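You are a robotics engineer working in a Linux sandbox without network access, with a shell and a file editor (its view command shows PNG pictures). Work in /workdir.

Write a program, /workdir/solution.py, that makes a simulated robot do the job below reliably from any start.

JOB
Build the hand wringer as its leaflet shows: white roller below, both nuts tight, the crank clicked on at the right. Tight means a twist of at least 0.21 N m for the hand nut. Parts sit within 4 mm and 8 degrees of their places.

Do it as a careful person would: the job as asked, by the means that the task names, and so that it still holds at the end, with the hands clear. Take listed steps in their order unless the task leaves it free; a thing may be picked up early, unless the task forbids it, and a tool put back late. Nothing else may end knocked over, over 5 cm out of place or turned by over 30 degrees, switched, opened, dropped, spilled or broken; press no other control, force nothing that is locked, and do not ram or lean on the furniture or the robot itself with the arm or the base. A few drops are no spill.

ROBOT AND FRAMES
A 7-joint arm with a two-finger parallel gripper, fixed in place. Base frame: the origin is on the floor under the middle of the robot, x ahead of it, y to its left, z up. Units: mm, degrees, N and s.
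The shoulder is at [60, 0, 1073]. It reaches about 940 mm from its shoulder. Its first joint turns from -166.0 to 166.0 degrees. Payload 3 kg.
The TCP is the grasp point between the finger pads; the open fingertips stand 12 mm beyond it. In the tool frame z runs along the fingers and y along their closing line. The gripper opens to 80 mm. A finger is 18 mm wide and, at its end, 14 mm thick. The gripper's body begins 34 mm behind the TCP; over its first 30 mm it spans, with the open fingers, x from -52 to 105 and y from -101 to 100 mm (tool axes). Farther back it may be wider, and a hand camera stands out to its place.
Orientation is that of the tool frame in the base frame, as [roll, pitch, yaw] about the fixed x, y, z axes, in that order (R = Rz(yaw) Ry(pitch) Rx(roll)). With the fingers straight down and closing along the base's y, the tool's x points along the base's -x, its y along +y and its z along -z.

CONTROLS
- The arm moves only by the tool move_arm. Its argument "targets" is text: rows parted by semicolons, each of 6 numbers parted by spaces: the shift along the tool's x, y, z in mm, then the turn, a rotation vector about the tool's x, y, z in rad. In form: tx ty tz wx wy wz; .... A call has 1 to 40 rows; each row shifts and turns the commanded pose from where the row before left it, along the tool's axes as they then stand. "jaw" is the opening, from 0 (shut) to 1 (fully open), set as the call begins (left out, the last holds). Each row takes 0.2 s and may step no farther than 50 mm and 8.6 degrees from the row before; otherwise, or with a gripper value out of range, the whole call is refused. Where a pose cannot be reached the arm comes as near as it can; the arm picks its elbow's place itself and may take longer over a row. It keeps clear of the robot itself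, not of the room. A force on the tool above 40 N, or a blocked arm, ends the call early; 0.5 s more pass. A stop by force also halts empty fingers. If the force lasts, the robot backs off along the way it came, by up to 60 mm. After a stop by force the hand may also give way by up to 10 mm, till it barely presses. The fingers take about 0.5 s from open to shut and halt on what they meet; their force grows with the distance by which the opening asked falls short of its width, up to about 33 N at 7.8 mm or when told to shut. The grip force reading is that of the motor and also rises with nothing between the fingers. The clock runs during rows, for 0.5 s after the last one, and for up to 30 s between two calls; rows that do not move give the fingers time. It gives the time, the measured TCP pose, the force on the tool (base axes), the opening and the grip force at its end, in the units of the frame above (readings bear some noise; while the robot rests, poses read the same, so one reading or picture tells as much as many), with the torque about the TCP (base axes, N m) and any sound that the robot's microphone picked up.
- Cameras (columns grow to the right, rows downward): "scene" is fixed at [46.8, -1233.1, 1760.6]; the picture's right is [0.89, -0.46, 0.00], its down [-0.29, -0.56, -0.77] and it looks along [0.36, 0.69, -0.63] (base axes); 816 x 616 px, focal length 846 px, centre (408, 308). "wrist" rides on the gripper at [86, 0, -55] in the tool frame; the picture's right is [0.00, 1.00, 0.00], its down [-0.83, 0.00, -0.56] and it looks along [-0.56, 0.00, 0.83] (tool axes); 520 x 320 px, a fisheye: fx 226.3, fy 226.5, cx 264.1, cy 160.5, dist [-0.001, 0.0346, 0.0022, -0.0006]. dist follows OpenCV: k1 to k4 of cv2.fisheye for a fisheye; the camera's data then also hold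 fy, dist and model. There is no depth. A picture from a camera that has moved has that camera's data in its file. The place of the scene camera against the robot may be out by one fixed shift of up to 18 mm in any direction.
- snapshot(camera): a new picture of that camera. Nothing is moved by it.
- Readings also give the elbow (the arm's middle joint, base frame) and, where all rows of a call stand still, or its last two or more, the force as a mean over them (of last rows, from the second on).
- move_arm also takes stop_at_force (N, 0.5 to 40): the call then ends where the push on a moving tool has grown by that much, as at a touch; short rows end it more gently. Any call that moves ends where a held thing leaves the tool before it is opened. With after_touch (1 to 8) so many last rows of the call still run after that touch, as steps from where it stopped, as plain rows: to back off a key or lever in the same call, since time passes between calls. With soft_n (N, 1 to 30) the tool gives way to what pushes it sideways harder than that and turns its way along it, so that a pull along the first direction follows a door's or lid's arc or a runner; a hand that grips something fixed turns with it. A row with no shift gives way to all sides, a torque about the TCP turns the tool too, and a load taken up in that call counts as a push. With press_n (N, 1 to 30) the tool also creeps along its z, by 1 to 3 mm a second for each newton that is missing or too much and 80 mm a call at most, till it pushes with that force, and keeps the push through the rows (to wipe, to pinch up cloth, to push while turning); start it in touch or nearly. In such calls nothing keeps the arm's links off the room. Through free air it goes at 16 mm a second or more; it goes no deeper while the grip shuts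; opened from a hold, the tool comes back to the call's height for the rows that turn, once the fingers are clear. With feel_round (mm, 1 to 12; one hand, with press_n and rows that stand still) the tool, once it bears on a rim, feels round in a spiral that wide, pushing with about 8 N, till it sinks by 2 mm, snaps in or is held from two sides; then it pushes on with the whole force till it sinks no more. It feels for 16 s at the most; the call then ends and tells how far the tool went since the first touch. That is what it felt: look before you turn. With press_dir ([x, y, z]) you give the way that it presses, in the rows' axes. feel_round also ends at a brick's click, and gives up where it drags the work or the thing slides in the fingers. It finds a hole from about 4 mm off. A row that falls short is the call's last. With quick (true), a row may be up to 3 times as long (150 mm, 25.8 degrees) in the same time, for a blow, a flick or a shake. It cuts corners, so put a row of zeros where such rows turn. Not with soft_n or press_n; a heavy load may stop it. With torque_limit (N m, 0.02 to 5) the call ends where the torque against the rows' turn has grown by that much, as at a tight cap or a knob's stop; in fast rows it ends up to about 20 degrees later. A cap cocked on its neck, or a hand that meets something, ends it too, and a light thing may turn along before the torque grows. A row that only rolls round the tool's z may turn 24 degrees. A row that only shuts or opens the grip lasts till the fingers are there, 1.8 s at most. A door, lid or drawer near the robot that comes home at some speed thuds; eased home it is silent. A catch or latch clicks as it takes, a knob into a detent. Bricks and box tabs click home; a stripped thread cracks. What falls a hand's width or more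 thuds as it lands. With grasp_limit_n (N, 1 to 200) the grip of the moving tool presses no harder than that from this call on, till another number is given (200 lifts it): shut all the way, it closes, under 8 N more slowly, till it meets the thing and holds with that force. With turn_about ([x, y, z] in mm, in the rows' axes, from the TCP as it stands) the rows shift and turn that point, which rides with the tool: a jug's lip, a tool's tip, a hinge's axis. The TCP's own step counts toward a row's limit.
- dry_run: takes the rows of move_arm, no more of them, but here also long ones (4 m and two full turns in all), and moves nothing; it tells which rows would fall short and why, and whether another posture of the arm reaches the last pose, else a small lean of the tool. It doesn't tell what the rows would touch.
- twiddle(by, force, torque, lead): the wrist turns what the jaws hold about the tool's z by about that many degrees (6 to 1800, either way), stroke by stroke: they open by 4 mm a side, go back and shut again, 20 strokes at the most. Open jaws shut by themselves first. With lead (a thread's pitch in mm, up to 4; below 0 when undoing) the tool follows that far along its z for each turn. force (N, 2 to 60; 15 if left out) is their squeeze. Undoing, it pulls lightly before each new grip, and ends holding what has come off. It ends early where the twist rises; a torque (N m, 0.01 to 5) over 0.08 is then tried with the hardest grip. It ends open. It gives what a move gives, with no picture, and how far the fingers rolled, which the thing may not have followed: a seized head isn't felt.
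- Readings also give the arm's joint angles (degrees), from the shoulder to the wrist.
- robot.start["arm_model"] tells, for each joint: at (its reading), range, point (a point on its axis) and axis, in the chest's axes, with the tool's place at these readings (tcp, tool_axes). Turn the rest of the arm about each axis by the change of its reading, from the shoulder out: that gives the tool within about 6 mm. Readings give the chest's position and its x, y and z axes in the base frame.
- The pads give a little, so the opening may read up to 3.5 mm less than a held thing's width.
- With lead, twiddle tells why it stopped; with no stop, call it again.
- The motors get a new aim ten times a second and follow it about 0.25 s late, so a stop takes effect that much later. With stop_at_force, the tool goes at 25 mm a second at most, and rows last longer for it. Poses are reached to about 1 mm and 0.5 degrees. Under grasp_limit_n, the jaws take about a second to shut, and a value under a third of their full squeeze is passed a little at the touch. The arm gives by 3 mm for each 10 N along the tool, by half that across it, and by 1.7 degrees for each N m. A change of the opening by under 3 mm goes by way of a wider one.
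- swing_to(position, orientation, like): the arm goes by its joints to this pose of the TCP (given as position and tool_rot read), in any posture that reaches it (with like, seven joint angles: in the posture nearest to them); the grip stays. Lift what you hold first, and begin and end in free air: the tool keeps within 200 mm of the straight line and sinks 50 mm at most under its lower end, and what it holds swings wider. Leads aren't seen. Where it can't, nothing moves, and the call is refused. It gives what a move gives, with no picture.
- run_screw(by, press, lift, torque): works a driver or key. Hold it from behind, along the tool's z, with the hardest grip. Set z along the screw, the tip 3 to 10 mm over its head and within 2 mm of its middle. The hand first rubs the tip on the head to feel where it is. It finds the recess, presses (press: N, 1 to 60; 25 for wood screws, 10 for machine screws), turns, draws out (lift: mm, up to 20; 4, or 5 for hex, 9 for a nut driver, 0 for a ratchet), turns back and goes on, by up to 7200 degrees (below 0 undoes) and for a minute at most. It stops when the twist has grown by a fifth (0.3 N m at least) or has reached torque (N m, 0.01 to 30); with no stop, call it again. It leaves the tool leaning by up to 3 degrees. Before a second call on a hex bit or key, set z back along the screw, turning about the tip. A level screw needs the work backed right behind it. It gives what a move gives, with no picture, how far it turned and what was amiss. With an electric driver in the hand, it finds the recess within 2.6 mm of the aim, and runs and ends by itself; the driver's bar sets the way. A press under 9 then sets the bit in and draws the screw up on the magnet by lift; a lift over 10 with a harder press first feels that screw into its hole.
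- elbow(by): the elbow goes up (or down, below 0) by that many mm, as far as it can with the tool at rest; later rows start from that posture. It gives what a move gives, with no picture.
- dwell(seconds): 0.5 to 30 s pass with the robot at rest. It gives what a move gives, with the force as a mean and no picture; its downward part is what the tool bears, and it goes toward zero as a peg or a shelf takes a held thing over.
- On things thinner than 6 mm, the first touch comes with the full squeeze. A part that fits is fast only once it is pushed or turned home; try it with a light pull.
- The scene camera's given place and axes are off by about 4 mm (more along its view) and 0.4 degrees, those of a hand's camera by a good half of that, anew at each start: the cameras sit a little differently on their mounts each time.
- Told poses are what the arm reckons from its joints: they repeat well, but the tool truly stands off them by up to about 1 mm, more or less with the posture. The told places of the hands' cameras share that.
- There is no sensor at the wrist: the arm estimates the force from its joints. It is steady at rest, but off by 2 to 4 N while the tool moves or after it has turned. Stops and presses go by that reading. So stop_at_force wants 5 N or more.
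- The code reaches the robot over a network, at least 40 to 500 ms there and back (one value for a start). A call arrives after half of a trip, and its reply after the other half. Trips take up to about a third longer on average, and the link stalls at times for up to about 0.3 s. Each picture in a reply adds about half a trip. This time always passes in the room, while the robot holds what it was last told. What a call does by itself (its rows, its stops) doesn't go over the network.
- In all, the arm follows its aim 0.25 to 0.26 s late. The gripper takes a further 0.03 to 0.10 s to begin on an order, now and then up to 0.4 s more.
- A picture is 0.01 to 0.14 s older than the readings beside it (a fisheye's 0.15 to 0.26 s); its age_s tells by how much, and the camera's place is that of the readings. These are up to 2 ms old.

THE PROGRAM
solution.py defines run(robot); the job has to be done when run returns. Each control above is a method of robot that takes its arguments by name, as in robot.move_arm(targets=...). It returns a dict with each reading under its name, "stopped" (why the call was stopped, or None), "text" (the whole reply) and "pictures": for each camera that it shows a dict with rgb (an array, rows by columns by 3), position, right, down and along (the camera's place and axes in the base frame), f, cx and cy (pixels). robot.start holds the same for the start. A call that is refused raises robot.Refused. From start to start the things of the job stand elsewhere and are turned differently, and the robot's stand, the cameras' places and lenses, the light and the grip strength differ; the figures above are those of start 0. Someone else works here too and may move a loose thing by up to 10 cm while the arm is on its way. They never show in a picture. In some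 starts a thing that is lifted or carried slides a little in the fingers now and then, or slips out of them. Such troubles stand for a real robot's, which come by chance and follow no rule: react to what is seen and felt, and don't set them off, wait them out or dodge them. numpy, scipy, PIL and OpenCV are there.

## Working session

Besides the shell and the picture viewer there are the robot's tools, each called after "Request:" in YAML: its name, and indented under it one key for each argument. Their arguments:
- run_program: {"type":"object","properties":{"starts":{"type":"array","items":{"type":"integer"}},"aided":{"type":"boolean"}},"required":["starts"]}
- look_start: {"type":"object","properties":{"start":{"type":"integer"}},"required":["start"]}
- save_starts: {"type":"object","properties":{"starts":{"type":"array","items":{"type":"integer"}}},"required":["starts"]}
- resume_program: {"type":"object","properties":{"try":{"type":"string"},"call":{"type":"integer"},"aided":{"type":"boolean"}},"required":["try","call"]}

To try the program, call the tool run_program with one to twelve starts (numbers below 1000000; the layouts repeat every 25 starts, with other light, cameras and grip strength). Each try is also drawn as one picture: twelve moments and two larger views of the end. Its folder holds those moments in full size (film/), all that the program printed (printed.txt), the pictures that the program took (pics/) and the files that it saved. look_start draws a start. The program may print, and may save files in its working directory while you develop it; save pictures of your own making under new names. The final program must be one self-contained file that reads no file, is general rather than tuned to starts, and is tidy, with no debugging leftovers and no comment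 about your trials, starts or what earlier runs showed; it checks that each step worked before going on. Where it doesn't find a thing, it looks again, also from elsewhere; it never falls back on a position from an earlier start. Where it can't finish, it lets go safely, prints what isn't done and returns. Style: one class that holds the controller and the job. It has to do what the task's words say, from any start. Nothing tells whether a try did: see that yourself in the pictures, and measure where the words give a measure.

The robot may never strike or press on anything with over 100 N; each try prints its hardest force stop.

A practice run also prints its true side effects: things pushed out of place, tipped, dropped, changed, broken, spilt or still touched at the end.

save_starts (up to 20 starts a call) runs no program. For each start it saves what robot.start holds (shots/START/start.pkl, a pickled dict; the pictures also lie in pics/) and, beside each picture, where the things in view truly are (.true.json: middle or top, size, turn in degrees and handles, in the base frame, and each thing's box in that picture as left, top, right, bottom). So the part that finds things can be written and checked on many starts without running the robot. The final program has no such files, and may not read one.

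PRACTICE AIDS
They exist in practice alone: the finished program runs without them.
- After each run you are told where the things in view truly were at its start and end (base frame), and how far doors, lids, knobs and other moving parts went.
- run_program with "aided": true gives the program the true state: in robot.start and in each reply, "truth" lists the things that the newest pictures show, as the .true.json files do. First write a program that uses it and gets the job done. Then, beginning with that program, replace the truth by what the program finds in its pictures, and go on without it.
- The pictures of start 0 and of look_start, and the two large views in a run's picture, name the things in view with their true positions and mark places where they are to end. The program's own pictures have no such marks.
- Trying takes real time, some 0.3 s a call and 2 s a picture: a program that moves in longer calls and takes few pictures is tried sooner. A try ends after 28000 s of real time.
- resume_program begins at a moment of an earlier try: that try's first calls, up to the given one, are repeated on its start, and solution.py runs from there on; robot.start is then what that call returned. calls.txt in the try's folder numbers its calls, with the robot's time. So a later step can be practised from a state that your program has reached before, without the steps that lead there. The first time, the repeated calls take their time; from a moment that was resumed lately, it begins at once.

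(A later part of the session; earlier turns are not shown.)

```bash
cd /workdir && cat src/g_grip.py
```

```text
    # ------------------------------------------------------------ choosing a grip

    def strain(self, tools, before, opening, without):
        """The cost of going straight from the poses `before` to the tool poses; infinite where it cannot be done."""
        cost = np.full(len(tools), np.inf)
        floor = separation(moved(tools, hand_crates(opening)), moved(self.board, BOARD.crates[:2]))
        i = np.flatnonzero((floor > 0.4) & np.isfinite(slant(tools)))
        if len(i):
            joints, spare = postures(self.arm, tools[i])
            i, joints, spare = i[spare > 3], joints[spare > 3], spare[spare > 3]
        if len(i):
            earlier, miss = solve(self.arm, before[i], joints)
            spare = np.minimum(spare, np.where(miss < 0.5, leeway(self.arm, earlier), 0))
            room = np.min([self.clearance(T, opening, without=without, joints=q, floor=False)
                           for T, q in ((tools[i], joints), ((tools[i] + before[i]) / 2, None), (before[i], earlier))], 0)
            cost[i] = np.where((spare > 3) & (room > 0.8), 5 * np.maximum(0, 7 - room) + 1.5 * np.maximum(0, 15 - spare)
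                               + np.maximum(0, 15 - joints[:, 5]).clip(0, 30), np.inf)
        return cost

    def handiness(self, part, places, holds):
        """Roughly what the best of these grips would cost if the part lay at each of the places."""
        tools = (shift(z=4) @ np.array(places)[:, None] @ [grip.tool for grip in holds]).reshape(-1, 4, 4)
        cost = slant(tools) + self.strain(tools, tools @ shift(z=-HOVER), min(80, holds[0].width + 18), part)
        return (cost.reshape(len(places), -1) + [grip.cost for grip in holds]).min(1)

    def ways_to_grip(self, part, fitting):
        """Grips on a lying part, raised till the fingers clear the ground. Those that only move it may be askew."""
        skews = [(UPRIGHT, 0)]
        if not fitting:
            skews += [(turn(EX, a), 2.5 * abs(a)) for a in (-8, 8, -16, 16)]
            skews += [(turn(EZ, a), 1.5 * abs(a)) for a in (-10, 10, -20, 20) if part.kind in (BLOCK, PAD)]
        options = []
        for grip in part.kind.grips:
            square = part.pose @ grip.tool
            if square[2, 2] < -0.45 and abs(square[2, 1]) < 0.62 and (grip.fitting or not fitting):
                options += [Record(tool=square @ skew, skew=skew, width=grip.width, opening=min(80, grip.width + play),
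                                   cost=grip.cost + extra + 12 * (play < 10)) for skew, extra in skews for play in (18, 8)]
        tips = np.array(list(itertools.product((-9, 9), (-14, -0.01, 0.01, 14), (12,))))
        pad, crates, usable = np.mgrid[-6:7:4, 0:1, -4:11:1.5].reshape(3, -1).T, part.kind.crates, []
        for option in options:
            sweep = np.concatenate([tips + np.sign(tips) * (0, width / 2, 0) for width in (option.width, option.opening)])
            sweep = apply(inv(self.board) @ option.tool, sweep)
            lift = max(0.0, (ground(sweep) + 1.3 - sweep[:, 2]).max())
            option.tool = option.tool @ pose(lift * option.tool[2, :3] * (1, 0, 1) / (1 - option.tool[2, 1] ** 2))
            within = inv(part.pose) @ option.tool
            touches = apply(within, pad + np.outer(SIDES, EY)[:, None] * (option.width / 2 - 2.5))
            local = np.einsum("sncj,cjk->snck", touches[:, :, None] - crates[:, :, 3], crates[:, :, :3])
            bearing = (np.abs(local) < crates[:, :, 4]).all(3).any(2).mean(1).min()
            if lift < 9 and bearing > 0.22:
                option.hold = within @ option.skew.T
                option.cost += lift + 100 * max(0, 0.5 - bearing) + slant(option.tool)
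                option.cost += 40 * sum(max(gap(option.tool, failed)) < 15 for failed in self.failed_grips)
                usable.append(option)
        return sorted(usable, key=lambda option: option.cost)

    def choose_grip(self, part, options, ends, back):
        """The best grip that both takes the part where it lies and leaves it at one of the ends (pose, cost).
        back: the shift from an end to where the last straight stretch begins."""
        extra = np.array([cost for _, cost in ends for _ in part.kind.alike])
        ends = np.array([end @ same for end, _ in ends for same in part.kind.alike])
        best, known = Record(cost=np.inf), {}
        for first in range(0, len(options) if len(ends) else 0, 50):
            batch = [option for option in options[first:first + 50] if option.cost + extra.min() < best.cost - 10]
            fresh = [option for option in batch if not hasattr(option, "strain")]
            for opening in {option.opening for option in fresh}:
                some = [option for option in fresh if option.opening == opening]
                tools = np.array([option.tool for option in some])
                for option, strain in zip(some, self.strain(tools, tools @ shift(z=-HOVER), opening, part)):
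                    option.strain = strain
            for option in sorted(batch, key=lambda option: option.cost + option.strain):
                tools = ends @ option.hold
                costs = option.cost + option.strain + extra + slant(tools)
                tried = [e for e in np.argsort(costs) if costs[e] < best.cost - 5]
                keys = {e: (option.width, *np.round(tools[e, :3] * (50, 50, 50, 1) + 0.01).ravel()) for e in tried}
                new = dict(itertools.islice({key: tools[e] for e, key in keys.items() if key not in known}.items(), 150))
                if new:
                    poses = np.array(list(new.values()))
                    known.update(zip(new, self.strain(poses, pose(back) @ poses, option.width + 10, part)))
                for e, key in keys.items():
                    if costs[e] + known.get(key, np.inf) < best.cost:
                        best = Record(**{**vars(option), "cost": costs[e] + known[key], "end": ends[e], "seat": None})
        return best if best.cost < np.inf else None

    def seats(self, step):
        """The poses at which the step's part may be let go, each with a cost, and the way back from them."""
        seat, rolls = self.frame @ step.seat, range(-70, 71, 10) if step.kind is CRANK else (0,)
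        return ([(seat @ shift(z=step.slack) @ turn(EZ, roll), 0.3 * abs(roll)) for roll in rolls],
                seat[:3, 2] * (step.entry - step.slack + 12))

    def fitting_grips(self, part, step):
        """The few best grips for building a part in, wherever it comes from."""
        holds = [grip for grip in part.kind.grips if grip.fitting and grip.tool[2, 2] < -0.6][:60]
        ends, back = self.seats(step)
        ends = np.array([end @ same for end, _ in ends for same in part.kind.alike[::1 + len(part.kind.alike) // 7]])
        tools = (ends[:, None] @ [grip.tool for grip in holds]).reshape(-1, 4, 4)
        cost = (slant(tools) + self.strain(tools, pose(back) @ tools, holds[0].width + 10, part)).reshape(len(ends), -1)
        holds = [Record(tool=grip.tool, width=grip.width, cost=grip.cost + best) for grip, best in zip(holds, cost.min(0))]
        return sorted(holds, key=lambda grip: grip.cost)[:4]

    def plan_direct(self, part, step):
        plan = self.choose_grip(part, self.ways_to_grip(part, True), *self.seats(step))
        if plan:
            plan.seat = pose(-step.slack * step.seat[:3, 2]) @ inv(self.frame) @ plan.end
        return plan

    def plan_aside(self, part, step):
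        """Takes a part to a free place on the board from where it is easy to build in, or at least to a better lie."""
        sort, options, fixed = part.kind, self.ways_to_grip(part, False), self.obstacles(part, floor=False)
        spots = np.array([self.board @ shift(*spot) for spot in np.mgrid[-400:401:40, -80:121:40].reshape(2, -1).T])
        poles = moved(spots, [crate(-1, 1, -1, 1, 0, 150)])
        room = separation(poles, fixed, 80) + 0.5 * separation(poles, moved(self.frame, FRAME.crates), 150)
        reach = np.linalg.norm((spots[:, :3, 3] - self.arm.points[1])[:, :2], axis=1)
        way = np.linalg.norm(spots[:, :3, 3] - part.pose[:3, 3], axis=1)
        spots = spots[np.argsort(0.3 * np.maximum(0, np.abs(reach - 560) - 80) + 0.07 * way - room)]
        leans = [(UPRIGHT, 0)]
        if abs(part.pose[2, 2]) < 0.6 or part.pose[2, 2] < 0 and sort is not BUFFER:
            leans += [(turn(axis, a), abs(a)) for axis in (EX, EY) for a in (-20, -10, 10, 20)]
        standing = lambda spot, T: spot @ shift(z=-apply(T, sort.body.corners)[:, 2].min()) @ T
        holds = self.fitting_grips(part, step)
        for rest, some in itertools.product(sort.rests, (spots[:2], spots[2:8], spots[8:40:4])):
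            places = [spot @ turn(EZ, yaw) for spot in some for yaw in range(0, 360, 30)]
            lying = np.array([standing(place, rest) for place in places])
            space = separation(moved(lying, sort.crates), fixed)
            costs = np.where(space > 12, 30 - space, np.inf)
            costs += self.handiness(part, lying, holds) if rest is UPRIGHT else 100
            plan = self.choose_grip(part, options, [(standing(place, lean @ rest), cost + extra) for lean, extra in leans
                                                    for place, cost in zip(places, costs) if cost < np.inf], 40 * EZ)
            if plan or all(getattr(option, "strain", 0) == np.inf for option in options):
                return plan
        return None

    def plan(self, part, step, detour):
        """How to take a part: straight to its seat, or to a handy place first, which counts `detour` more."""
        direct = self.plan_direct(part, step) if detour else None
        aside = None if direct and direct.cost < detour + 10 else self.plan_aside(part, step)
        return direct if direct and (not aside or direct.cost < aside.cost + detour) else aside

    def plan_drag(self, part):
        """A shift after which the part can be gripped, and a tool pose that presses on the part for it."""
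        sort, on_board = part.kind, inv(self.board) @ part.pose
        up = np.abs(on_board[2, :3]).argmax()
        tilt = np.cross(on_board[:3, up] * np.sign(on_board[2, up]), EZ)
        flat = pose(on_board[:3, 3], Rotation.from_rotvec(tilt).as_matrix() @ on_board[:3, :3])
        shifts = [turn(EZ, a)[:3, 0] * length for a in range(0, 360, 20) for length in (25, 45, 70, 100, 140)]
        ends = []
        for way in shifts:
            points = apply(pose(way) @ flat, sort.sketch.points)
            ends.append(self.board @ shift(z=ground(points).max() - points[:, 2].min()) @ pose(way) @ flat)
        fixed = self.obstacles(part, floor=False)
        if apply(on_board, sort.sketch.points)[:, 2].min() < -6 and np.linalg.norm(tilt) < 0.025:
            fixed = np.concatenate([fixed, moved(self.board, BOARD.crates[1:2])])
        shifts, ends = np.array(shifts) @ self.board[:3, :3].T, np.array(ends)
        room = np.array([separation(moved([pose(share * way) @ part.pose for way in shifts], sort.crates), fixed)
                         for share in np.linspace(0, 1, 6)])
        holds = sorted((grip for grip in sort.grips if (flat @ grip.tool)[2, 2] < -0.99), key=lambda grip: grip.cost)[:6]
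        reach = np.linalg.norm((ends[:, :3, 3] - self.arm.points[1])[:, :2], axis=1)
        cost = 0.15 * np.linalg.norm(shifts, axis=1) + 0.5 * np.maximum(0, reach - 730) + 0.5 * (30 - room[-1])
        cost += np.minimum(self.handiness(part, ends, holds), 150) if holds else 0
        cost[(room.min(0) < min(room[0, 0] - 0.5, 8)) | (apply(inv(self.board), ends[:, :3, 3])[:, 1] < -150)] = np.inf

        tools, effort = [], []
        for x in (0, -40, 40, -75, 75) if sort.long else (0,):
            plumb = apply(part.pose, sort.spot + x * EX) + np.outer(np.arange(60, -30, -0.5), EZ)
            top = plumb[inside(sort.body, apply(inv(part.pose), plumb + 7 * part.pose[:3, 1])).argmax()]
            for yaw, pitch in itertools.product(range(0, 360, 20), (0, -15, 15, -30, 30, -45, 45)):
                T = turn(EZ, yaw) @ aimed(-EZ, EX) @ turn(EY, pitch)
                tools.append(pose(top - apply(T, (8 * np.sign(-pitch), 0, 12))) @ T)
                effort.append(0.2 * abs(x))
        tools = np.array(tools)
        pressing = lambda way: self.strain(pose(way + 4 * EZ) @ tools, pose(way + 40 * EZ) @ tools, 0, part)
        effort += slant(tools) + pressing(0 * EZ)
        for k in np.argsort(cost)[:5]:
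            total = cost[k] + effort + pressing(shifts[k] / 2) + pressing(shifts[k])
            if total.min() < np.inf:
                return shifts[k], tools[total.argmin()]
        raise Trouble(f"the {sort.name} cannot be got at where it lies")

    # ------------------------------------------------------------ handling

    def drag(self, part):
        """Presses the shut fingers on a part that cannot be gripped where it lies, and slides it along."""
        way, tool = self.plan_drag(part)
        LOG("drag", part.kind.name, way @ self.frame[:3, :3], inv(self.frame) @ tool)  # DEV
        self.move(rest=1, opening=0)
        self.travel(shift(z=35) @ tool)
        self.move(shift(z=-5) @ tool, stop_at_force=6, speed=25)
        self.forget(part)
        self.hint(part.kind, part.pose[:3, 3] + way)
        self.move(pose(way) @ self.aim, speed=25, press_n=10, press_dir=self.in_tool(-EZ))
        self.move(shift(z=40) @ self.aim)
        self.move(rest=1, opening=80)

    def close_in(self, part, step, detour):
        """Brings the open hand over a part, seen closely from two sides. Gives the plan for it, or None to begin anew."""
        middle, plan = apply(part.pose, part.kind.middle), self.plan(part, step, detour)
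        distance = 150 + 0.3 * part.kind.size[0]
        change = lambda: gap(plan.tool, part.pose @ plan.hold @ plan.skew)
        if self.width < 78:
            self.move(rest=1, opening=80)
        views = [self.look_at(middle, distance, unlike=plan and heading(-plan.tool[:3, 0]), lean=12)]
        self.review(views[0], middle)
        for _ in range(4):
            if not self.is_loose(part):
                break
            if not plan or change()[0] > 3 or change()[1] > 5:
                plan = self.plan(part, step, detour)
            if plan and (plan.cost < 110 or not part.kind.long or part.kind.rolls):
                self.move(rest=1, opening=plan.opening)
                self.travel(plan.tool @ shift(z=-HOVER))
                views.append(self.look())
            elif len(views) > 1:
                return self.drag(part)
            else:
                plan = None
                views.append(self.look_at(middle, distance, unlike=heading(-views[0].tool[:3, 0]), lean=12))
            self.review(views[-1], middle, part if self.read_anew(part, views) else None)
            LOG("plan", *((plan.cost, "grip", plan.hold, "skew", untwist(plan.skew)[3:] * 57.3, "open", plan.opening, "direct", plan.seat is not None, "change", *change()) if plan else (None,)))  # DEV
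            if plan and self.is_loose(part) and change()[0] < 4 and change()[1] < 6:
                if self.clearance(part.pose @ plan.hold @ plan.skew, plan.opening, without=part, floor=False)[0] > 0:
                    return plan
                plan = None
        return None

    def pick_up(self, part, plan):
        target = part.pose @ plan.hold @ plan.skew
        self.failed_grips.append(target)
        if self.move(target, stop_at_force=10, speed=50) and gap(self.tool, target)[0] > 3:
            self.move(self.tool @ shift(z=-HOVER))
            raise Trouble(f"the fingers met something on their way to the {part.kind.name}")
        self.move(rest=3, opening=0)
        self.forget(part)
        if not -4.5 < self.width - plan.width < (1.5 if plan.skew is UPRIGHT else 8):
            self.move(rest=2, opening=plan.opening)
            self.move(self.aim @ shift(z=-HOVER))
            raise Trouble(f"the fingers did not close square on the {part.kind.name}")
        x, _, z, _, pitch, _ = untwist(plan.skew @ inv(self.tool) @ target @ plan.skew.T)
        as_it_lay = inv(self.tool) @ part.pose
        self.held = Record(kind=part.kind, width=self.width, origin=part.pose,
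                           in_hand=twist([x, 0, z, 0, pitch, 0]) @ inv(plan.hold))
        self.move(shift(z=35) @ self.aim @ shift(z=-10), speed=100)
        self.failed_grips.pop()
        self.check_hold(self.look(), [] if plan.skew is UPRIGHT else [as_it_lay, between(as_it_lay, self.held.in_hand, 0.5)])

    def check_hold(self, view, others=()):
        """Reads from a view how the held part sits between the fingers: it may have slid or tipped there."""
        held, sort = self.held, self.held.kind
        T = self.tool @ held.in_hand
        along = T[:3, 0] if sort.long else self.tool[:3, 0]
        pivot = aimed(np.cross(along, self.tool[:3, 1]), along, apply(self.tool, 5 * EZ))
        slides = np.mgrid[(slice(0, 1) if sort.long else slice(-9, 10, 1.5), slice(0, 1), slice(-6, 13, 1.5))]
        slides, guesses = slides.reshape(3, -1).T @ pivot[:3, :3].T, []
        for pitch in range(-35, 36, 5):
            tipped = pivot @ turn(EY, pitch) @ inv(pivot) @ T
            scores = likeness(sort, tipped, [view], slides, rough=True)
            guesses.append((scores.max(), pose(slides[scores.argmax()]) @ tipped))
        guesses = [guess for _, guess in sorted(guesses, key=lambda guess: -guess[0])[:3]]
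        readings = [fit(sort.body, guess, [view], (2, 0.2, 1.5, 0.3, 3, 0.3), (5, 3, 2, 1.5), about=pivot)
                    for guess in [T, *guesses, *(self.tool @ other for other in others)]]
        scores = np.array([rating(sort, reading, [view]) for reading in readings])
        best = scores.argmax() if scores.max() > 1.15 * scores[0] + 0.02 else 0
        held.score = scores[best]  # DEV
        SEEN("held", held, [view], readings[best])  # DEV
        LOG("   slide", inv(self.tool) @ readings[best] @ inv(held.in_hand), scores, "truth off", OFF(sort, readings[best], self.tool))  # DEV
        held.in_hand = inv(self.tool) @ readings[best]

    def let_go(self, away=None):
        """Opens the fingers and draws the hand back. Gives the pose at which the part was left."""
        held, self.held = self.held, None
        left = self.tool @ held.in_hand
        self.move(rest=3, opening=held.width + 10)
        self.move(self.aim @ shift(z=-HOVER) if away is None else pose(away) @ self.aim, speed=120)
        return left

    def set_down(self, place):
        sort = self.held.kind
        self.travel(shift(z=40) @ place @ inv(self.held.in_hand))
        view = self.look()
        self.check_hold(view)
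        self.review(view, place[:3, 3])
        tool = place @ inv(self.held.in_hand)
        self.move(shift(z=30) @ tool)
        self.move(shift(z=-0.5) @ tool, stop_at_force=7, speed=20)
        self.hint(sort, self.let_go()[:3, 3], 170)

    def fetch(self, step):
        """Ends with a part for the step in the hand. Gives its seat, turned to suit the grip."""
        seat, detour = apply(self.frame, step.seat[:3, 3]), 45
        for _ in range(12):
            part = min(self.lying(step.kind), key=lambda other: np.linalg.norm(other.pose[:3, 3] - seat) / 2
                       + np.linalg.norm(other.pose[:3, 3] - self.tool[:3, 3]) - 400 * abs(other.pose[2, 2]))
            plan = self.close_in(part, step, detour)
            if plan:
                self.pick_up(part, plan)
                if plan.seat is not None:
                    return plan.seat
                self.set_down(plan.end)
                detour += 100
        raise Trouble(f"the {step.kind.name} could not be picked up the right way")

    def make_room(self, step):
        """Moves away the parts that would be hard to get at once this step's part is in."""
        future = Record(kind=step.kind, pose=self.frame @ step.seat)
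        for part in list(self.loose):
            near = (np.abs(apply(inv(self.frame), part.pose[:3, 3])[:2]) < (270, 130)).all()
            if not near or part.kind.long or not self.is_loose(part):
                continue
            its_step = [other for other in LEAFLET if other.kind is part.kind][-1]
            now = self.plan_aside(part, its_step)
            self.loose.append(future)
            later = self.plan_aside(part, its_step)
            self.loose.pop()
            LOG("room", part.kind.name, now and now.cost, later and later.cost)  # DEV
            if now and (not later or later.cost > now.cost + 30):
                plan = self.close_in(part, its_step, None)
                if plan:
                    self.pick_up(part, plan)
                    self.set_down(plan.end)
                self.follow_hint(part.kind)
```

```bash
cd /workdir && cat src/a_geom.py src/c_arm.py src/b_parts.py
```

```text
"""Builds the hand wringer in the order of its leaflet.

Every part is a small solid model. Its pose, lying or held, comes from fitting the model's edges to
pictures of the hand camera. Grips are chosen by reach and clearance. Lengths are in mm, poses 4 x 4.
"""
import itertools
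import time
from types import SimpleNamespace as Record

import cv2
import numpy as np
from scipy import ndimage
from scipy.spatial.transform import Rotation

EX, EY, EZ = np.eye(3)


# ---------------------------------------------------------------- poses

def unit(v):
    v = np.asarray(v, float)
    return v / (np.linalg.norm(v, axis=-1, keepdims=True) + 1e-12)


def pose(at=(0, 0, 0), axes=np.eye(3)):
    T = np.eye(4)
    T[:3, :3], T[:3, 3] = axes, at
    return T


def shift(x=0.0, y=0.0, z=0.0):
    return pose((x, y, z))


def turn(axis, degrees):
    return pose(axes=Rotation.from_rotvec(unit(axis) * np.radians(degrees)).as_matrix())


def twist(step):
    """The pose for a shift and a rotation vector."""
    return pose(step[:3], Rotation.from_rotvec(step[3:]).as_matrix())


def untwist(T):
    return np.r_[T[:3, 3], Rotation.from_matrix(T[:3, :3]).as_rotvec()]


def inv(T):
    return pose(-T[:3, :3].T @ T[:3, 3], T[:3, :3].T)


def apply(T, points):
    return np.asarray(points, float) @ T[:3, :3].T + T[:3, 3]


def gap(A, B):
    """Distance and angle (degrees) between two poses."""
    step = untwist(inv(A) @ B)
    return np.linalg.norm(step[:3]), np.degrees(np.linalg.norm(step[3:]))


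def between(A, B, share):
    step = untwist(inv(A) @ B)
    return A @ twist(step * share)


def aimed(z, x, at=(0, 0, 0)):
    """The pose with this z axis and its x axis as near to x as can be."""
    z = unit(z)
    x = unit(np.asarray(x, float) - np.dot(x, z) * z)
    return pose(at, np.column_stack([x, np.cross(z, x), z]))


def angle(a, b):
    return np.degrees(np.arccos(np.clip(np.dot(unit(a), unit(b)), -1, 1)))


def heading(v):
    return np.degrees(np.arctan2(v[1], v[0]))


# ---------------------------------------------------------------- solids

def prism(outline, low, high, axis=2, smooth=False):
    """A convex outline (counter-clockwise) drawn out along an axis."""
    outline = np.asarray(outline, float)
    order = np.argsort([(axis + 1) % 3, (axis + 2) % 3, axis])
    lift = lambda flat, level: np.c_[flat, np.full(len(flat), level)][:, order]
    foot, top, along = lift(outline, low), lift(outline, high), np.eye(3)[axis]
    side = unit(np.cross(np.roll(foot, -1, 0) - foot, along))
    edges = []
    for i in range(len(outline)):
        j = (i + 1) % len(outline)
        edges += [(foot[i], foot[j], side[i], -along, False), (top[i], top[j], side[i], along, False),
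                  (foot[j], top[j], side[i], side[j], smooth)]
    return Record(corners=np.r_[foot, top], edges=edges, normals=np.r_[side, [-along, along]],
                  levels=np.r_[(side * foot).sum(1), -low, high])


def box(x0, x1, y0, y1, z0, z1):
    (x0, x1), (y0, y1) = sorted((x0, x1)), sorted((y0, y1))
    return prism([(x0, y0), (x1, y0), (x1, y1), (x0, y1)], z0, z1)


def rod(radius, low, high, at=(0, 0), axis=2, sides=24):
    a = np.arange(sides) * 2 * np.pi / sides
    return prism(np.c_[np.cos(a), np.sin(a)] * radius + at, low, high, axis, smooth=sides > 8)


def hull(pieces):
    """A union of convex pieces."""
    return Record(pieces=pieces, normals=np.concatenate([p.normals for p in pieces]),
                  levels=np.concatenate([p.levels for p in pieces]),
                  first=np.cumsum([0] + [len(p.levels) for p in pieces[:-1]]),
                  corners=np.concatenate([p.corners for p in pieces]))


def solid(pieces, bores=(), spacing=1.5):
    """A hull with points along its true edges and along the rims of its bores."""
    body, rows = hull(pieces), []
    for is_rim, group in enumerate((pieces, bores)):
        for a, b, n1, n2, smooth in (edge for piece in group for edge in piece.edges):
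            if is_rim and smooth:
                continue
            length = np.linalg.norm(b - a)
            count = max(1, round(length / spacing))
            traits = np.r_[(b - a) / length, n2 if is_rim else n1, n2, smooth, is_rim, length / count]
            rows.append(np.c_[a + np.outer(np.arange(count) + 0.5, b - a) / count, np.tile(traits, (count, 1))])
    rows = np.concatenate(rows)
    at, n1, n2 = rows[:, :3], rows[:, 6:9], rows[:, 9:12]
    across = unit(n1 - n2)
    covered = [inside(body, at + 0.1 * d) for d in (across, -across, unit(n1 + n2))]
    flush = (covered[0] != covered[1]) & ~covered[2]
    rows = rows[~(flush | (covered[0] & covered[1])) | (rows[:, 13] > 0)]
    body.points, body.tangents, body.n1, body.n2 = (rows[:, k:k + 3] for k in (0, 3, 6, 9))
    body.smooth, body.rim, body.lengths = rows[:, 12] > 0, rows[:, 13] > 0, rows[:, 14]
    return body


def inside(body, points):
    return (np.maximum.reduceat(points @ body.normals.T - body.levels, body.first, 1) < 0).any(1)


def blocked(body, eye, points, reach):
    """Which rays from the eye to the points meet the body within reach (1 is at the point)."""
    rate = ((points - eye) @ body.normals.T).astype(np.float32)
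    rate[np.abs(rate) < 1e-6] = 1e-6
    t = (body.levels - body.normals @ eye).astype(np.float32) / rate
    enter = np.maximum.reduceat(np.where(rate < 0, t, 0), body.first, 1)
    leave = np.minimum.reduceat(np.where(rate > 0, t, np.inf), body.first, 1)
    return (enter < np.minimum(leave, np.reshape(reach, (-1, 1)))).any(1)
from a_geom import *  # BUILD


# ---------------------------------------------------------------- kinematics

def read_arm(start):
    model = start["arm_model"]
    chest = pose(start["chest position"], np.transpose(start["chest axes"]))
    tool = chest @ pose(model["tcp"], np.transpose(model["tool_axes"]))
    axes = unit(np.array(model["axis"]) @ chest[:3, :3].T)
    cross = np.array([np.cross(np.eye(3), a) for a in axes])
    low, high = np.transpose(model["range"])
    return Record(at=np.array(model["at"]), points=apply(chest, model["point"]), axes=axes, cross=cross,
                  tool=twist(untwist(tool)), low=np.maximum(low, [-999, -999, -999, 30, -999, -999, -999]), high=high)


def forward(arm, joints):
    """Tool poses, joint points and joint axes for rows of joint angles."""
    a = np.radians(np.atleast_2d(joints) - arm.at)
    R, p = np.tile(np.eye(3), (len(a), 1, 1)), np.zeros((len(a), 3))
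    points, axes = np.empty((2, len(a), 7, 3))
    for i, K in enumerate(arm.cross):
        points[:, i], axes[:, i] = R @ arm.points[i] + p, R @ arm.axes[i]
        R = R @ (np.eye(3) + np.sin(a[:, i, None, None]) * K + (1 - np.cos(a[:, i, None, None])) * (K @ K))
        p = points[:, i] - R @ arm.points[i]
    T = np.tile(np.eye(4), (len(a), 1, 1))
    T[:, :3, :3], T[:, :3, 3] = R, p
    return T @ arm.tool, points, axes


def solve(arm, targets, seeds, rounds=12, free=(1, 1, 1, 1, 1, 1, 1), spare=0.0, wrap=False):
    """Damped least squares from the seeds. Gives the joint angles and how far each pose is missed."""
    targets = np.reshape(targets, (-1, 4, 4))
    q = np.array(np.broadcast_to(seeds, (len(targets), 7)), float)
    lever = 200.0
    for k in range(rounds + 1):
        T, points, axes = forward(arm, q)
        spin = Rotation.from_matrix(targets[:, :3, :3] @ T[:, :3, :3].transpose(0, 2, 1)).as_rotvec()
        error = np.c_[targets[:, :3, 3] - T[:, :3, 3], lever * spin]
        miss = np.linalg.norm(error, axis=1)
        if k == rounds or miss.max() < 0.05:
            break
        J = np.concatenate([np.cross(axes, T[:, None, :3, 3] - points), lever * axes], 2) * np.reshape(free, (7, 1))
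        error *= np.minimum(1, 120 / (miss + 1e-9))[:, None]
        damping = (20 + 15 * np.minimum(miss, 120))[:, None, None] * np.eye(6)
        q += np.degrees(J @ np.linalg.solve(J.transpose(0, 2, 1) @ J + damping, error[..., None]))[..., 0]
        count = 6 if wrap else 7
        q[:, :count] = np.clip(q, arm.low + spare, arm.high - spare)[:, :count]
    if wrap:
        middle = (arm.low[6] + arm.high[6]) / 2
        q[:, 6] = (q[:, 6] - middle + 180) % 360 - 180 + middle
    return q, miss


def postures(arm, targets):
    """Elbow-up joint angles for each pose, and the degrees left to the nearest limit (below 0: out of reach)."""
    targets = np.reshape(targets, (-1, 4, 4))
    wrist = targets[:, :3, 3] - 207 * targets[:, :3, 2] - arm.points[1]
    seeds = np.tile([0.0, 20, 0, 110, 0, 50, 0], (len(targets), 1))
    seeds[:, 0] = heading(wrist.T)
    q, miss = solve(arm, targets, seeds, 30, free=(1, 1, 0, 1, 1, 1, 1), wrap=True)
    return q, np.where(miss < 0.5, leeway(arm, q), -miss)


def slant(tools):
    """What it costs that the fingers do not point straight down."""
    return np.where(tools[..., 2, 2] < -0.3, 0.4 * np.degrees(np.arccos(np.clip(-tools[..., 2, 2], -1, 1))), np.inf)


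def leeway(arm, q):
    return np.minimum(q - arm.low, arm.high - q).min(-1)


# ---------------------------------------------------------------- clearance

def crate(x0, x1, y0, y1, z0, z1):
    """A box as 3 x 5 numbers: its axes, its middle and its half sizes."""
    low, high = np.array([x0, y0, z0], float), np.array([x1, y1, z1], float)
    return np.c_[np.eye(3), (low + high) / 2, np.abs(high - low) / 2]


def moved(T, crates):
    """Crates carried along by one pose or by each of several."""
    T, crates = np.asarray(T)[..., None, :, :], np.asarray(crates)
    out = T[..., :3, :3] @ crates
    out[..., 3] += T[..., :3, 3]
    out[..., 4] = crates[..., 4]
    return out


def round_crates(radius, low, high, at=(0, 0)):
    """Three crates that make up a six-sided bar along z."""
    bar = [crate(-radius * 0.577, radius * 0.577, -radius, radius, low, high)]
    return [moved(shift(*at) @ turn(EZ, a), bar)[0] for a in (0, 60, 120)]


def separation(movers, fixed, most=30.0):
    """For each set of moving crates, the least distance to the fixed ones (by separating axes)."""
    result = np.full(len(movers), float(most))
    local = np.einsum("nkmi,mij->nkmj", movers[:, :, None, :, 3] - fixed[:, :, 3], fixed[:, :, :3])
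    apart = np.linalg.norm(np.maximum(np.abs(local) - fixed[:, :, 4], 0), axis=-1)
    n, k, m = np.nonzero(apart < np.linalg.norm(movers[..., 4], axis=-1)[..., None] + most)
    a, b = movers[n, k], fixed[m]
    for by_edges in (False, True):
        A, B = a[:, :, :3].transpose(0, 2, 1), b[:, :, :3].transpose(0, 2, 1)
        axes = np.cross(A[:, :, None], B[:, None]).reshape(-1, 9, 3) if by_edges else np.concatenate([A, B], 1)
        axes = unit(axes + 1e-9)
        spans = np.abs(axes @ a[:, :, :3]) @ a[:, :, 4:] + np.abs(axes @ b[:, :, :3]) @ b[:, :, 4:]
        widest = (np.abs(axes @ (a - b)[:, :, 3:4]) - spans)[..., 0].max(1)
        best = np.maximum(widest, best) if by_edges else widest
        close = best < most
        a, b, n, best = a[close], b[close], n[close], best[close]
    np.minimum.at(result, n, best)
    return result


def hand_crates(opening):
    half = opening / 2
    fingers = [crate(-wide, wide, side * (half + inner), side * (half + outer), low, high) for side in (1, -1)
               for wide, inner, outer, low, high in ((9, 0, 14.5, 0, 12), (9.5, 0, 18, -8, 0),
                                                     (10.5, 3, 23, -20, -8), (11, 3, 27, -36, -20))]
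    return np.array(fingers + [
        crate(-21, 21, -101, 101, -50, -34), crate(-27, 27, -102, 102, -70, -50), crate(-32, 32, -104, 104, -100, -70),
        crate(-53, -28, -22, 22, -89, -44), crate(74, 111, -14, 14, -84, -46), crate(30, 80, -6, 6, -95, -62),
        crate(-46, 46, -92, 100, -155, -100), crate(-48, 48, -48, 48, -260, -155)])


def forearm_crates(points, axes):
    """The forearm and the wrist housing, from the joints' points and axes."""
    T = np.tile(np.eye(4), (len(points), 1, 1))
    T[:, :3] = np.stack([np.cross(axes[:, 5], axes[:, 4]), axes[:, 5], axes[:, 4], points[:, 5]], -1)
    return moved(T, [crate(-55, 55, -125, 56, -330, 54)])
from c_arm import *  # BUILD


# ---------------------------------------------------------------- the kit
# The frame's axes: x to the right along the rollers, y away from the robot, z up from the board.

POST_X, STUD_Y, POST_TOP, STUD_TOP, SILL, DECK = 125.0, 20.5, 158.0, 187.0, 44.0, 12.0
BLOCK_HIGH, AXLE_HIGH, PAD_THICK, BEAM_THICK, NUT_HIGH, BOARD_THICK = 40.5, 33.5, 12.0, 14.0, 17.0, 12.0
SHAFT_END, HUB_HIGH = 168.0, 18.0
THREAD, TIGHT = 1.25, 0.21
SIDES = (-1, 1)
BOARD_AT = shift(0, -85)

# Ranges of brightness, tint and blueness (logarithms, measured against the wood of the board).
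RED = (-9, 9), (0.45, 9), (-9, 9)
GREEN = (-9, 9), (-9, -0.3), (-9, 0.3)
BLUE = (-9, 9), (-0.4, -0.05), (0.48, 9)
BLACK = (-9, -0.6), (-0.09, 0.09), (0.08, 0.45)
WHITE = (-0.3, 9), (-0.055, 0.05), (0.13, 0.36)
STEEL = (-9, 9), (-0.055, 0.05), (0.13, 0.36)
CREAM = (-9, 9), (-0.13, -0.02), (-0.2, 0.19)
WOOD = (-9, 9), (-0.025, 0.2), (-0.4, 0.08)

UPRIGHT, OVER = np.eye(4), turn(EX, 180)
HALF_TURNS = [UPRIGHT, turn(EZ, 180)]
ALL_TURNS = [turn(EZ, a) for a in range(0, 360, 15)]


def grips(at, closing, width, cost=0.0, fitting=0, pitches=range(-180, 180, 10)):
    """Tool poses round one closing line. Up to the pitch `fitting` they serve to build the part in."""
    down = -EZ if abs(closing[2]) < 0.9 else EX
    return [Record(tool=pose(at) @ turn(closing, pitch) @ aimed(down, np.cross(side * closing, down)), width=width,
                   cost=cost, fitting=bool(fitting) and abs(pitch) <= fitting) for pitch in pitches for side in SIDES]


def kind(name, colour, pieces, crates, bores=(), alike=HALF_TURNS, rests=(UPRIGHT,), holds=(), spot=None, painted=None):
    """A sort of part. alike: turns that leave it the same; rests: ways to lie; spot: the middle of its colour;
    painted: which points bear that colour."""
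    size = np.ptp(np.concatenate([piece.corners for piece in pieces]), axis=0)
    spacing = np.clip(size.max() / 60, 1.0, 3.0)
    body = solid(pieces, bores, spacing)
    low = body.corners.min(0)
    cloud = low + size * np.random.default_rng(0).random((4000, 3))
    cloud = cloud[painted(*cloud.T)] if painted else cloud
    palm = moved(np.array([grip.tool for grip in holds]).reshape(-1, 4, 4), hand_crates(80)[8:])
    holds = [grip for grip, room in zip(holds, separation(palm, np.array(crates))) if room > 2]
    return Record(name=name, colour=colour, body=body, sketch=solid(pieces, bores, 3.5 * spacing), size=size,
                  middle=low + size / 2, spot=low + size / 2 if spot is None else np.array(spot, float),
                  core=cloud[inside(body, cloud)][:60], crates=np.array(crates), alike=alike, rests=rests, grips=holds,
                  long=size[0] > 150, rolls=name.endswith("roller"))


def frame_kind():
    pieces, crates = [box(-145, 145, -65, 65, 0, DECK)], [crate(-145, 145, -65, 65, 0, DECK)]
    post = np.array([(13, DECK), (28, DECK), (28, POST_TOP), (15, POST_TOP), (13, POST_TOP - 5)])
    gusset = np.array([(28, DECK), (59, DECK), (28, 56)])
    for s in SIDES:
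        x = sorted((s * (POST_X - 8), s * (POST_X + 8)))
        pieces += [box(*x, -13, 13, DECK, SILL), rod(4, POST_TOP, STUD_TOP - 1.5, (s * POST_X, s * STUD_Y), sides=12)]
        crates += [crate(*x, -28, 28, DECK, SILL), crate(s * 121, s * 129, s * 16.5, s * 24.5, POST_TOP, STUD_TOP)]
        for g in SIDES:
            pieces += [prism((outline * (g, 1))[::g], *x, axis=0) for outline in (post, gusset)]
            crates += [crate(*x, g * y0, g * y1, DECK, top)
                       for y0, y1, top in ((13, 28, POST_TOP), (28, 43, 56), (43, 59, 35))]
    return kind("frame", GREEN, pieces, crates)


def block_kind():
    pieces = [box(-8.6, 8.6, -12.5, 12.5, 0, 28.5)]
    for s in SIDES:
        pieces += [box(s * 8.6, s * 12.5, -18, 18, 0, 28.5), box(-8.6, 8.6, s * 5.6, s * 12.5, 28.5, BLOCK_HIGH)]
        pieces += [box(s * 8.6, s * 12.5, g * 5.6, g * 18, 28.5, BLOCK_HIGH) for g in SIDES]
    holds = grips((0, 0, 28), EX, 25, fitting=30) + grips((0, 0, 16), EX, 25, 10) + grips((0, 0, 20), EZ, 40.5, 30)
    holds += [grip for s in SIDES for grip in grips((s * 9, 0, 28), EY, 36, 10)]
    return kind("bearing block", CREAM, pieces, [crate(-12.5, 12.5, -18, 18, 0, BLOCK_HIGH)], holds=holds,
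                rests=(UPRIGHT, turn(EY, 90), turn(EX, 90), OVER))


def pad_kind():
    pieces = [box(-8.6, 8.6, -12.5, 12.5, 0, PAD_THICK), rod(4, PAD_THICK, 25.5, sides=12)]
    pieces += [box(s * 8.6, s * 12.5, -18, 18, 0, PAD_THICK) for s in SIDES]
    holds = grips((0, 0, 12), EX, 25, fitting=30)
    holds += [grip for at in ((0, 0, 0), (0, 9, 8), (0, -9, 8)) for grip in grips(at, EX, 25, 10)]
    holds += [grip for s in SIDES for z in (4, 11) for grip in grips((s * 11, 0, z), EY, 36, 10)]
    holds += [grip for T in ALL_TURNS[:12] for grip in grips((0, 0, 27), T[:3, 0], 8, 25, pitches=range(-30, 31, 10))]
    return kind("pressure pad", BLACK, pieces, [crate(-12.5, 12.5, -18, 18, 0, PAD_THICK), crate(-4, 4, -4, 4, 12, 26)],
                rests=(UPRIGHT, turn(EY, 90), turn(EX, 90), turn(EY, 122), turn(EX, 136)), holds=holds, spot=(0, 0, 8))


def buffer_kind():
    flipped = [T @ shift(z=20) @ OVER for T in ALL_TURNS]
    holds = [grip for T in ALL_TURNS[:12] for z, cost in ((17, 0), (3, 0), (10, 5))
             for grip in grips((0, 0, z), T[:3, 0], 22, cost, fitting=180)]
    holds += grips((0, 0, 10), EZ, 20, 20)
    return kind("buffer", RED, [rod(11, 0, 20)], round_crates(11, 0, 20), [rod(4.6, 0, 20, sides=12)],
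                ALL_TURNS + flipped, (UPRIGHT, turn(EY, 90)), holds)


def nut_kind():
    sixths = ALL_TURNS[::4]
    holds = [grip for T in ALL_TURNS[:12] for z in (14, 8) for grip in grips((0, 0, z), T[:3, 1], 32, fitting=z > 10)]
    return kind("hand nut", BLACK, [rod(16.7, 5, NUT_HIGH, sides=6), rod(9, 0, 5, sides=12)],
                round_crates(14.5, 0, NUT_HIGH), [rod(4.2, 0, NUT_HIGH, sides=12), rod(6.5, 16.9, NUT_HIGH, sides=16)],
                sixths, (UPRIGHT, OVER, turn(EX, 90)), holds, painted=lambda x, y, z: np.hypot(x, y) > 10)


def crank_kind():
    pieces = [rod(11, 0, HUB_HIGH), box(0, 64, -6.7, 6.7, 0.01, 7)]
    pieces += [rod(radius, low, high, (56, 0), sides=12) for radius, low, high in ((7.5, 7, 20), (9, 20, 48), (7.5, 48, 58))]
    crates = round_crates(11, 0, HUB_HIGH) + [crate(0, 64, -7, 7, 0, 7), crate(47, 65, -9, 9, 7, 58)]
    holds = grips((0, 0, 13), EY, 22, fitting=60)
    holds += [grip for a in (-20, 20) for grip in grips((0, 0, 15), turn(EZ, a)[:3, 1], 22, 10, 60, (-50, -40))]
    holds += [grip for T in ALL_TURNS[:12:2] for grip in grips((56, 0, 34), T[:3, 0], 18, 25, pitches=range(-180, 180, 15))]
    return kind("crank", GREEN, pieces, crates, alike=[UPRIGHT], spot=(8, 0, 9), painted=lambda x, y, z: x < 45,
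                rests=(UPRIGHT, turn(EX, 90), turn(EX, -90)), holds=holds)


def pan_kind():
    pieces = [box(-99.7, 99.7, -27.6, 27.6, 0, 2)]
    for s in SIDES:
        pieces += [box(-99.7, 99.7, s * 25.6, s * 27.6, 2, 18.8), box(s * 97, s * 99.7, -25.6, 25.6, 2, 18.8)]
    holds = [grip for x in range(-80, 81, 20) for grip in grips((x, 0, 17), EY, 56, abs(x), fitting=30 * (abs(x) < 50))]
    return kind("drain pan", STEEL, pieces, [crate(-100, 100, -28, 28, 0, 20)], holds=holds)


def beam_kind():
    holds = [grip for x in range(-60, 61, 20) for grip in grips((x, 0, 12), EY, 58, abs(x), fitting=30 * (abs(x) < 30))]
    return kind("top beam", WOOD, [box(-145, 145, -29, 29, 0, BEAM_THICK)], [crate(-145, 145, -29, 29, 0, BEAM_THICK)],
                [rod(5, 0, BEAM_THICK, (s * POST_X, s * STUD_Y), sides=16) for s in SIDES], holds=holds)


def roller_kind(name, colour, end):
    pieces = [rod(radius, low, high, axis=0, sides=sides) for radius, low, high, sides in (
        (20, -105, 105, 36), (9, -111.5, -105, 16), (9, 105, 111.5, 16), (5, -142, -111.5, 16), (5, 111.5, end, 16))]
    crates = moved(turn(EY, 90), round_crates(20, -105, 105) + [crate(-5, 5, -5, 5, -142, end)])
    holds = [grip for x in (0, -20, 20) for grip in grips((x + (end - 142) / 4, 0, 2), EY, 40, abs(x), fitting=30)]
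    return kind(name, colour, pieces, crates, alike=HALF_TURNS if end == 142 else [UPRIGHT], holds=holds, spot=(0, 0, 0))


FRAME, PAN, BLOCK, PAD, BUFFER = frame_kind(), pan_kind(), block_kind(), pad_kind(), buffer_kind()
BEAM, NUT, CRANK = beam_kind(), nut_kind(), crank_kind()
WHITE_ROLLER, BLUE_ROLLER = roller_kind("white roller", WHITE, SHAFT_END), roller_kind("blue roller", BLUE, 142)
KINDS = (BLUE_ROLLER, WHITE_ROLLER, PAN, BUFFER, CRANK, BLOCK, PAD, NUT, BEAM)


def step(name, sort, seat, entry, slack=1.0):
    """A part's seat in the frame's axes. It meets the work `entry` above its seat (along the seat's z) and may be
    let go up to `slack` above it."""
    return Record(name=name, kind=sort, seat=seat, entry=entry, slack=slack)


def pair(name, sort, level, top, slack=1.0, aside=0.0):
    return [step(f"{side} {name}", sort, shift(s * POST_X, s * aside, level), top - level, slack)
            for s, side in zip(SIDES, ("left", "right"))]


UPPER, PADS = SILL + BLOCK_HIGH, SILL + 2 * BLOCK_HIGH
LEAFLET = [
    step("drain pan", PAN, shift(z=DECK), 5),
    *pair("lower block", BLOCK, SILL, POST_TOP, 134 - SILL),
    step("white roller", WHITE_ROLLER, shift(z=SILL + AXLE_HIGH), 17),
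    *pair("upper block", BLOCK, UPPER, POST_TOP, 134 - UPPER),
    step("blue roller", BLUE_ROLLER, shift(z=UPPER + AXLE_HIGH), 17),
    *pair("pressure pad", PAD, PADS, POST_TOP, 21),
    *pair("buffer", BUFFER, PADS + PAD_THICK, POST_TOP, 5),
    step("top beam", BEAM, shift(z=POST_TOP), STUD_TOP - POST_TOP),
    *pair("hand nut", NUT, POST_TOP + BEAM_THICK, STUD_TOP, 8, STUD_Y),
    step("crank", CRANK, shift(SHAFT_END - 14, 0, SILL + AXLE_HIGH) @ turn(EY, 90), 14)]

CARD = kind("leaflet", STEEL, [box(-210, 210, 0, 0.5, 0, 297)], [crate(-213, 213, -3, 130, -8, 300)])
BEHIND = moved(shift(0, 100, -BOARD_THICK) @ turn(EX, -26), [crate(-300, 320, 0, 150, 0, 300)])[0]
BOARD = kind("board", WOOD, [box(-440, 440, -165, 165, -BOARD_THICK, 0)], [
    crate(-1500, 1500, -210, 700, -100, -BOARD_THICK), crate(-440, 440, -165, 165, -BOARD_THICK, 0),
    *(crate(x - 7, x + 7, y - 12, y + 12, 0, 23) for x in (-POST_X, POST_X) for y in (-45, -120))])
```

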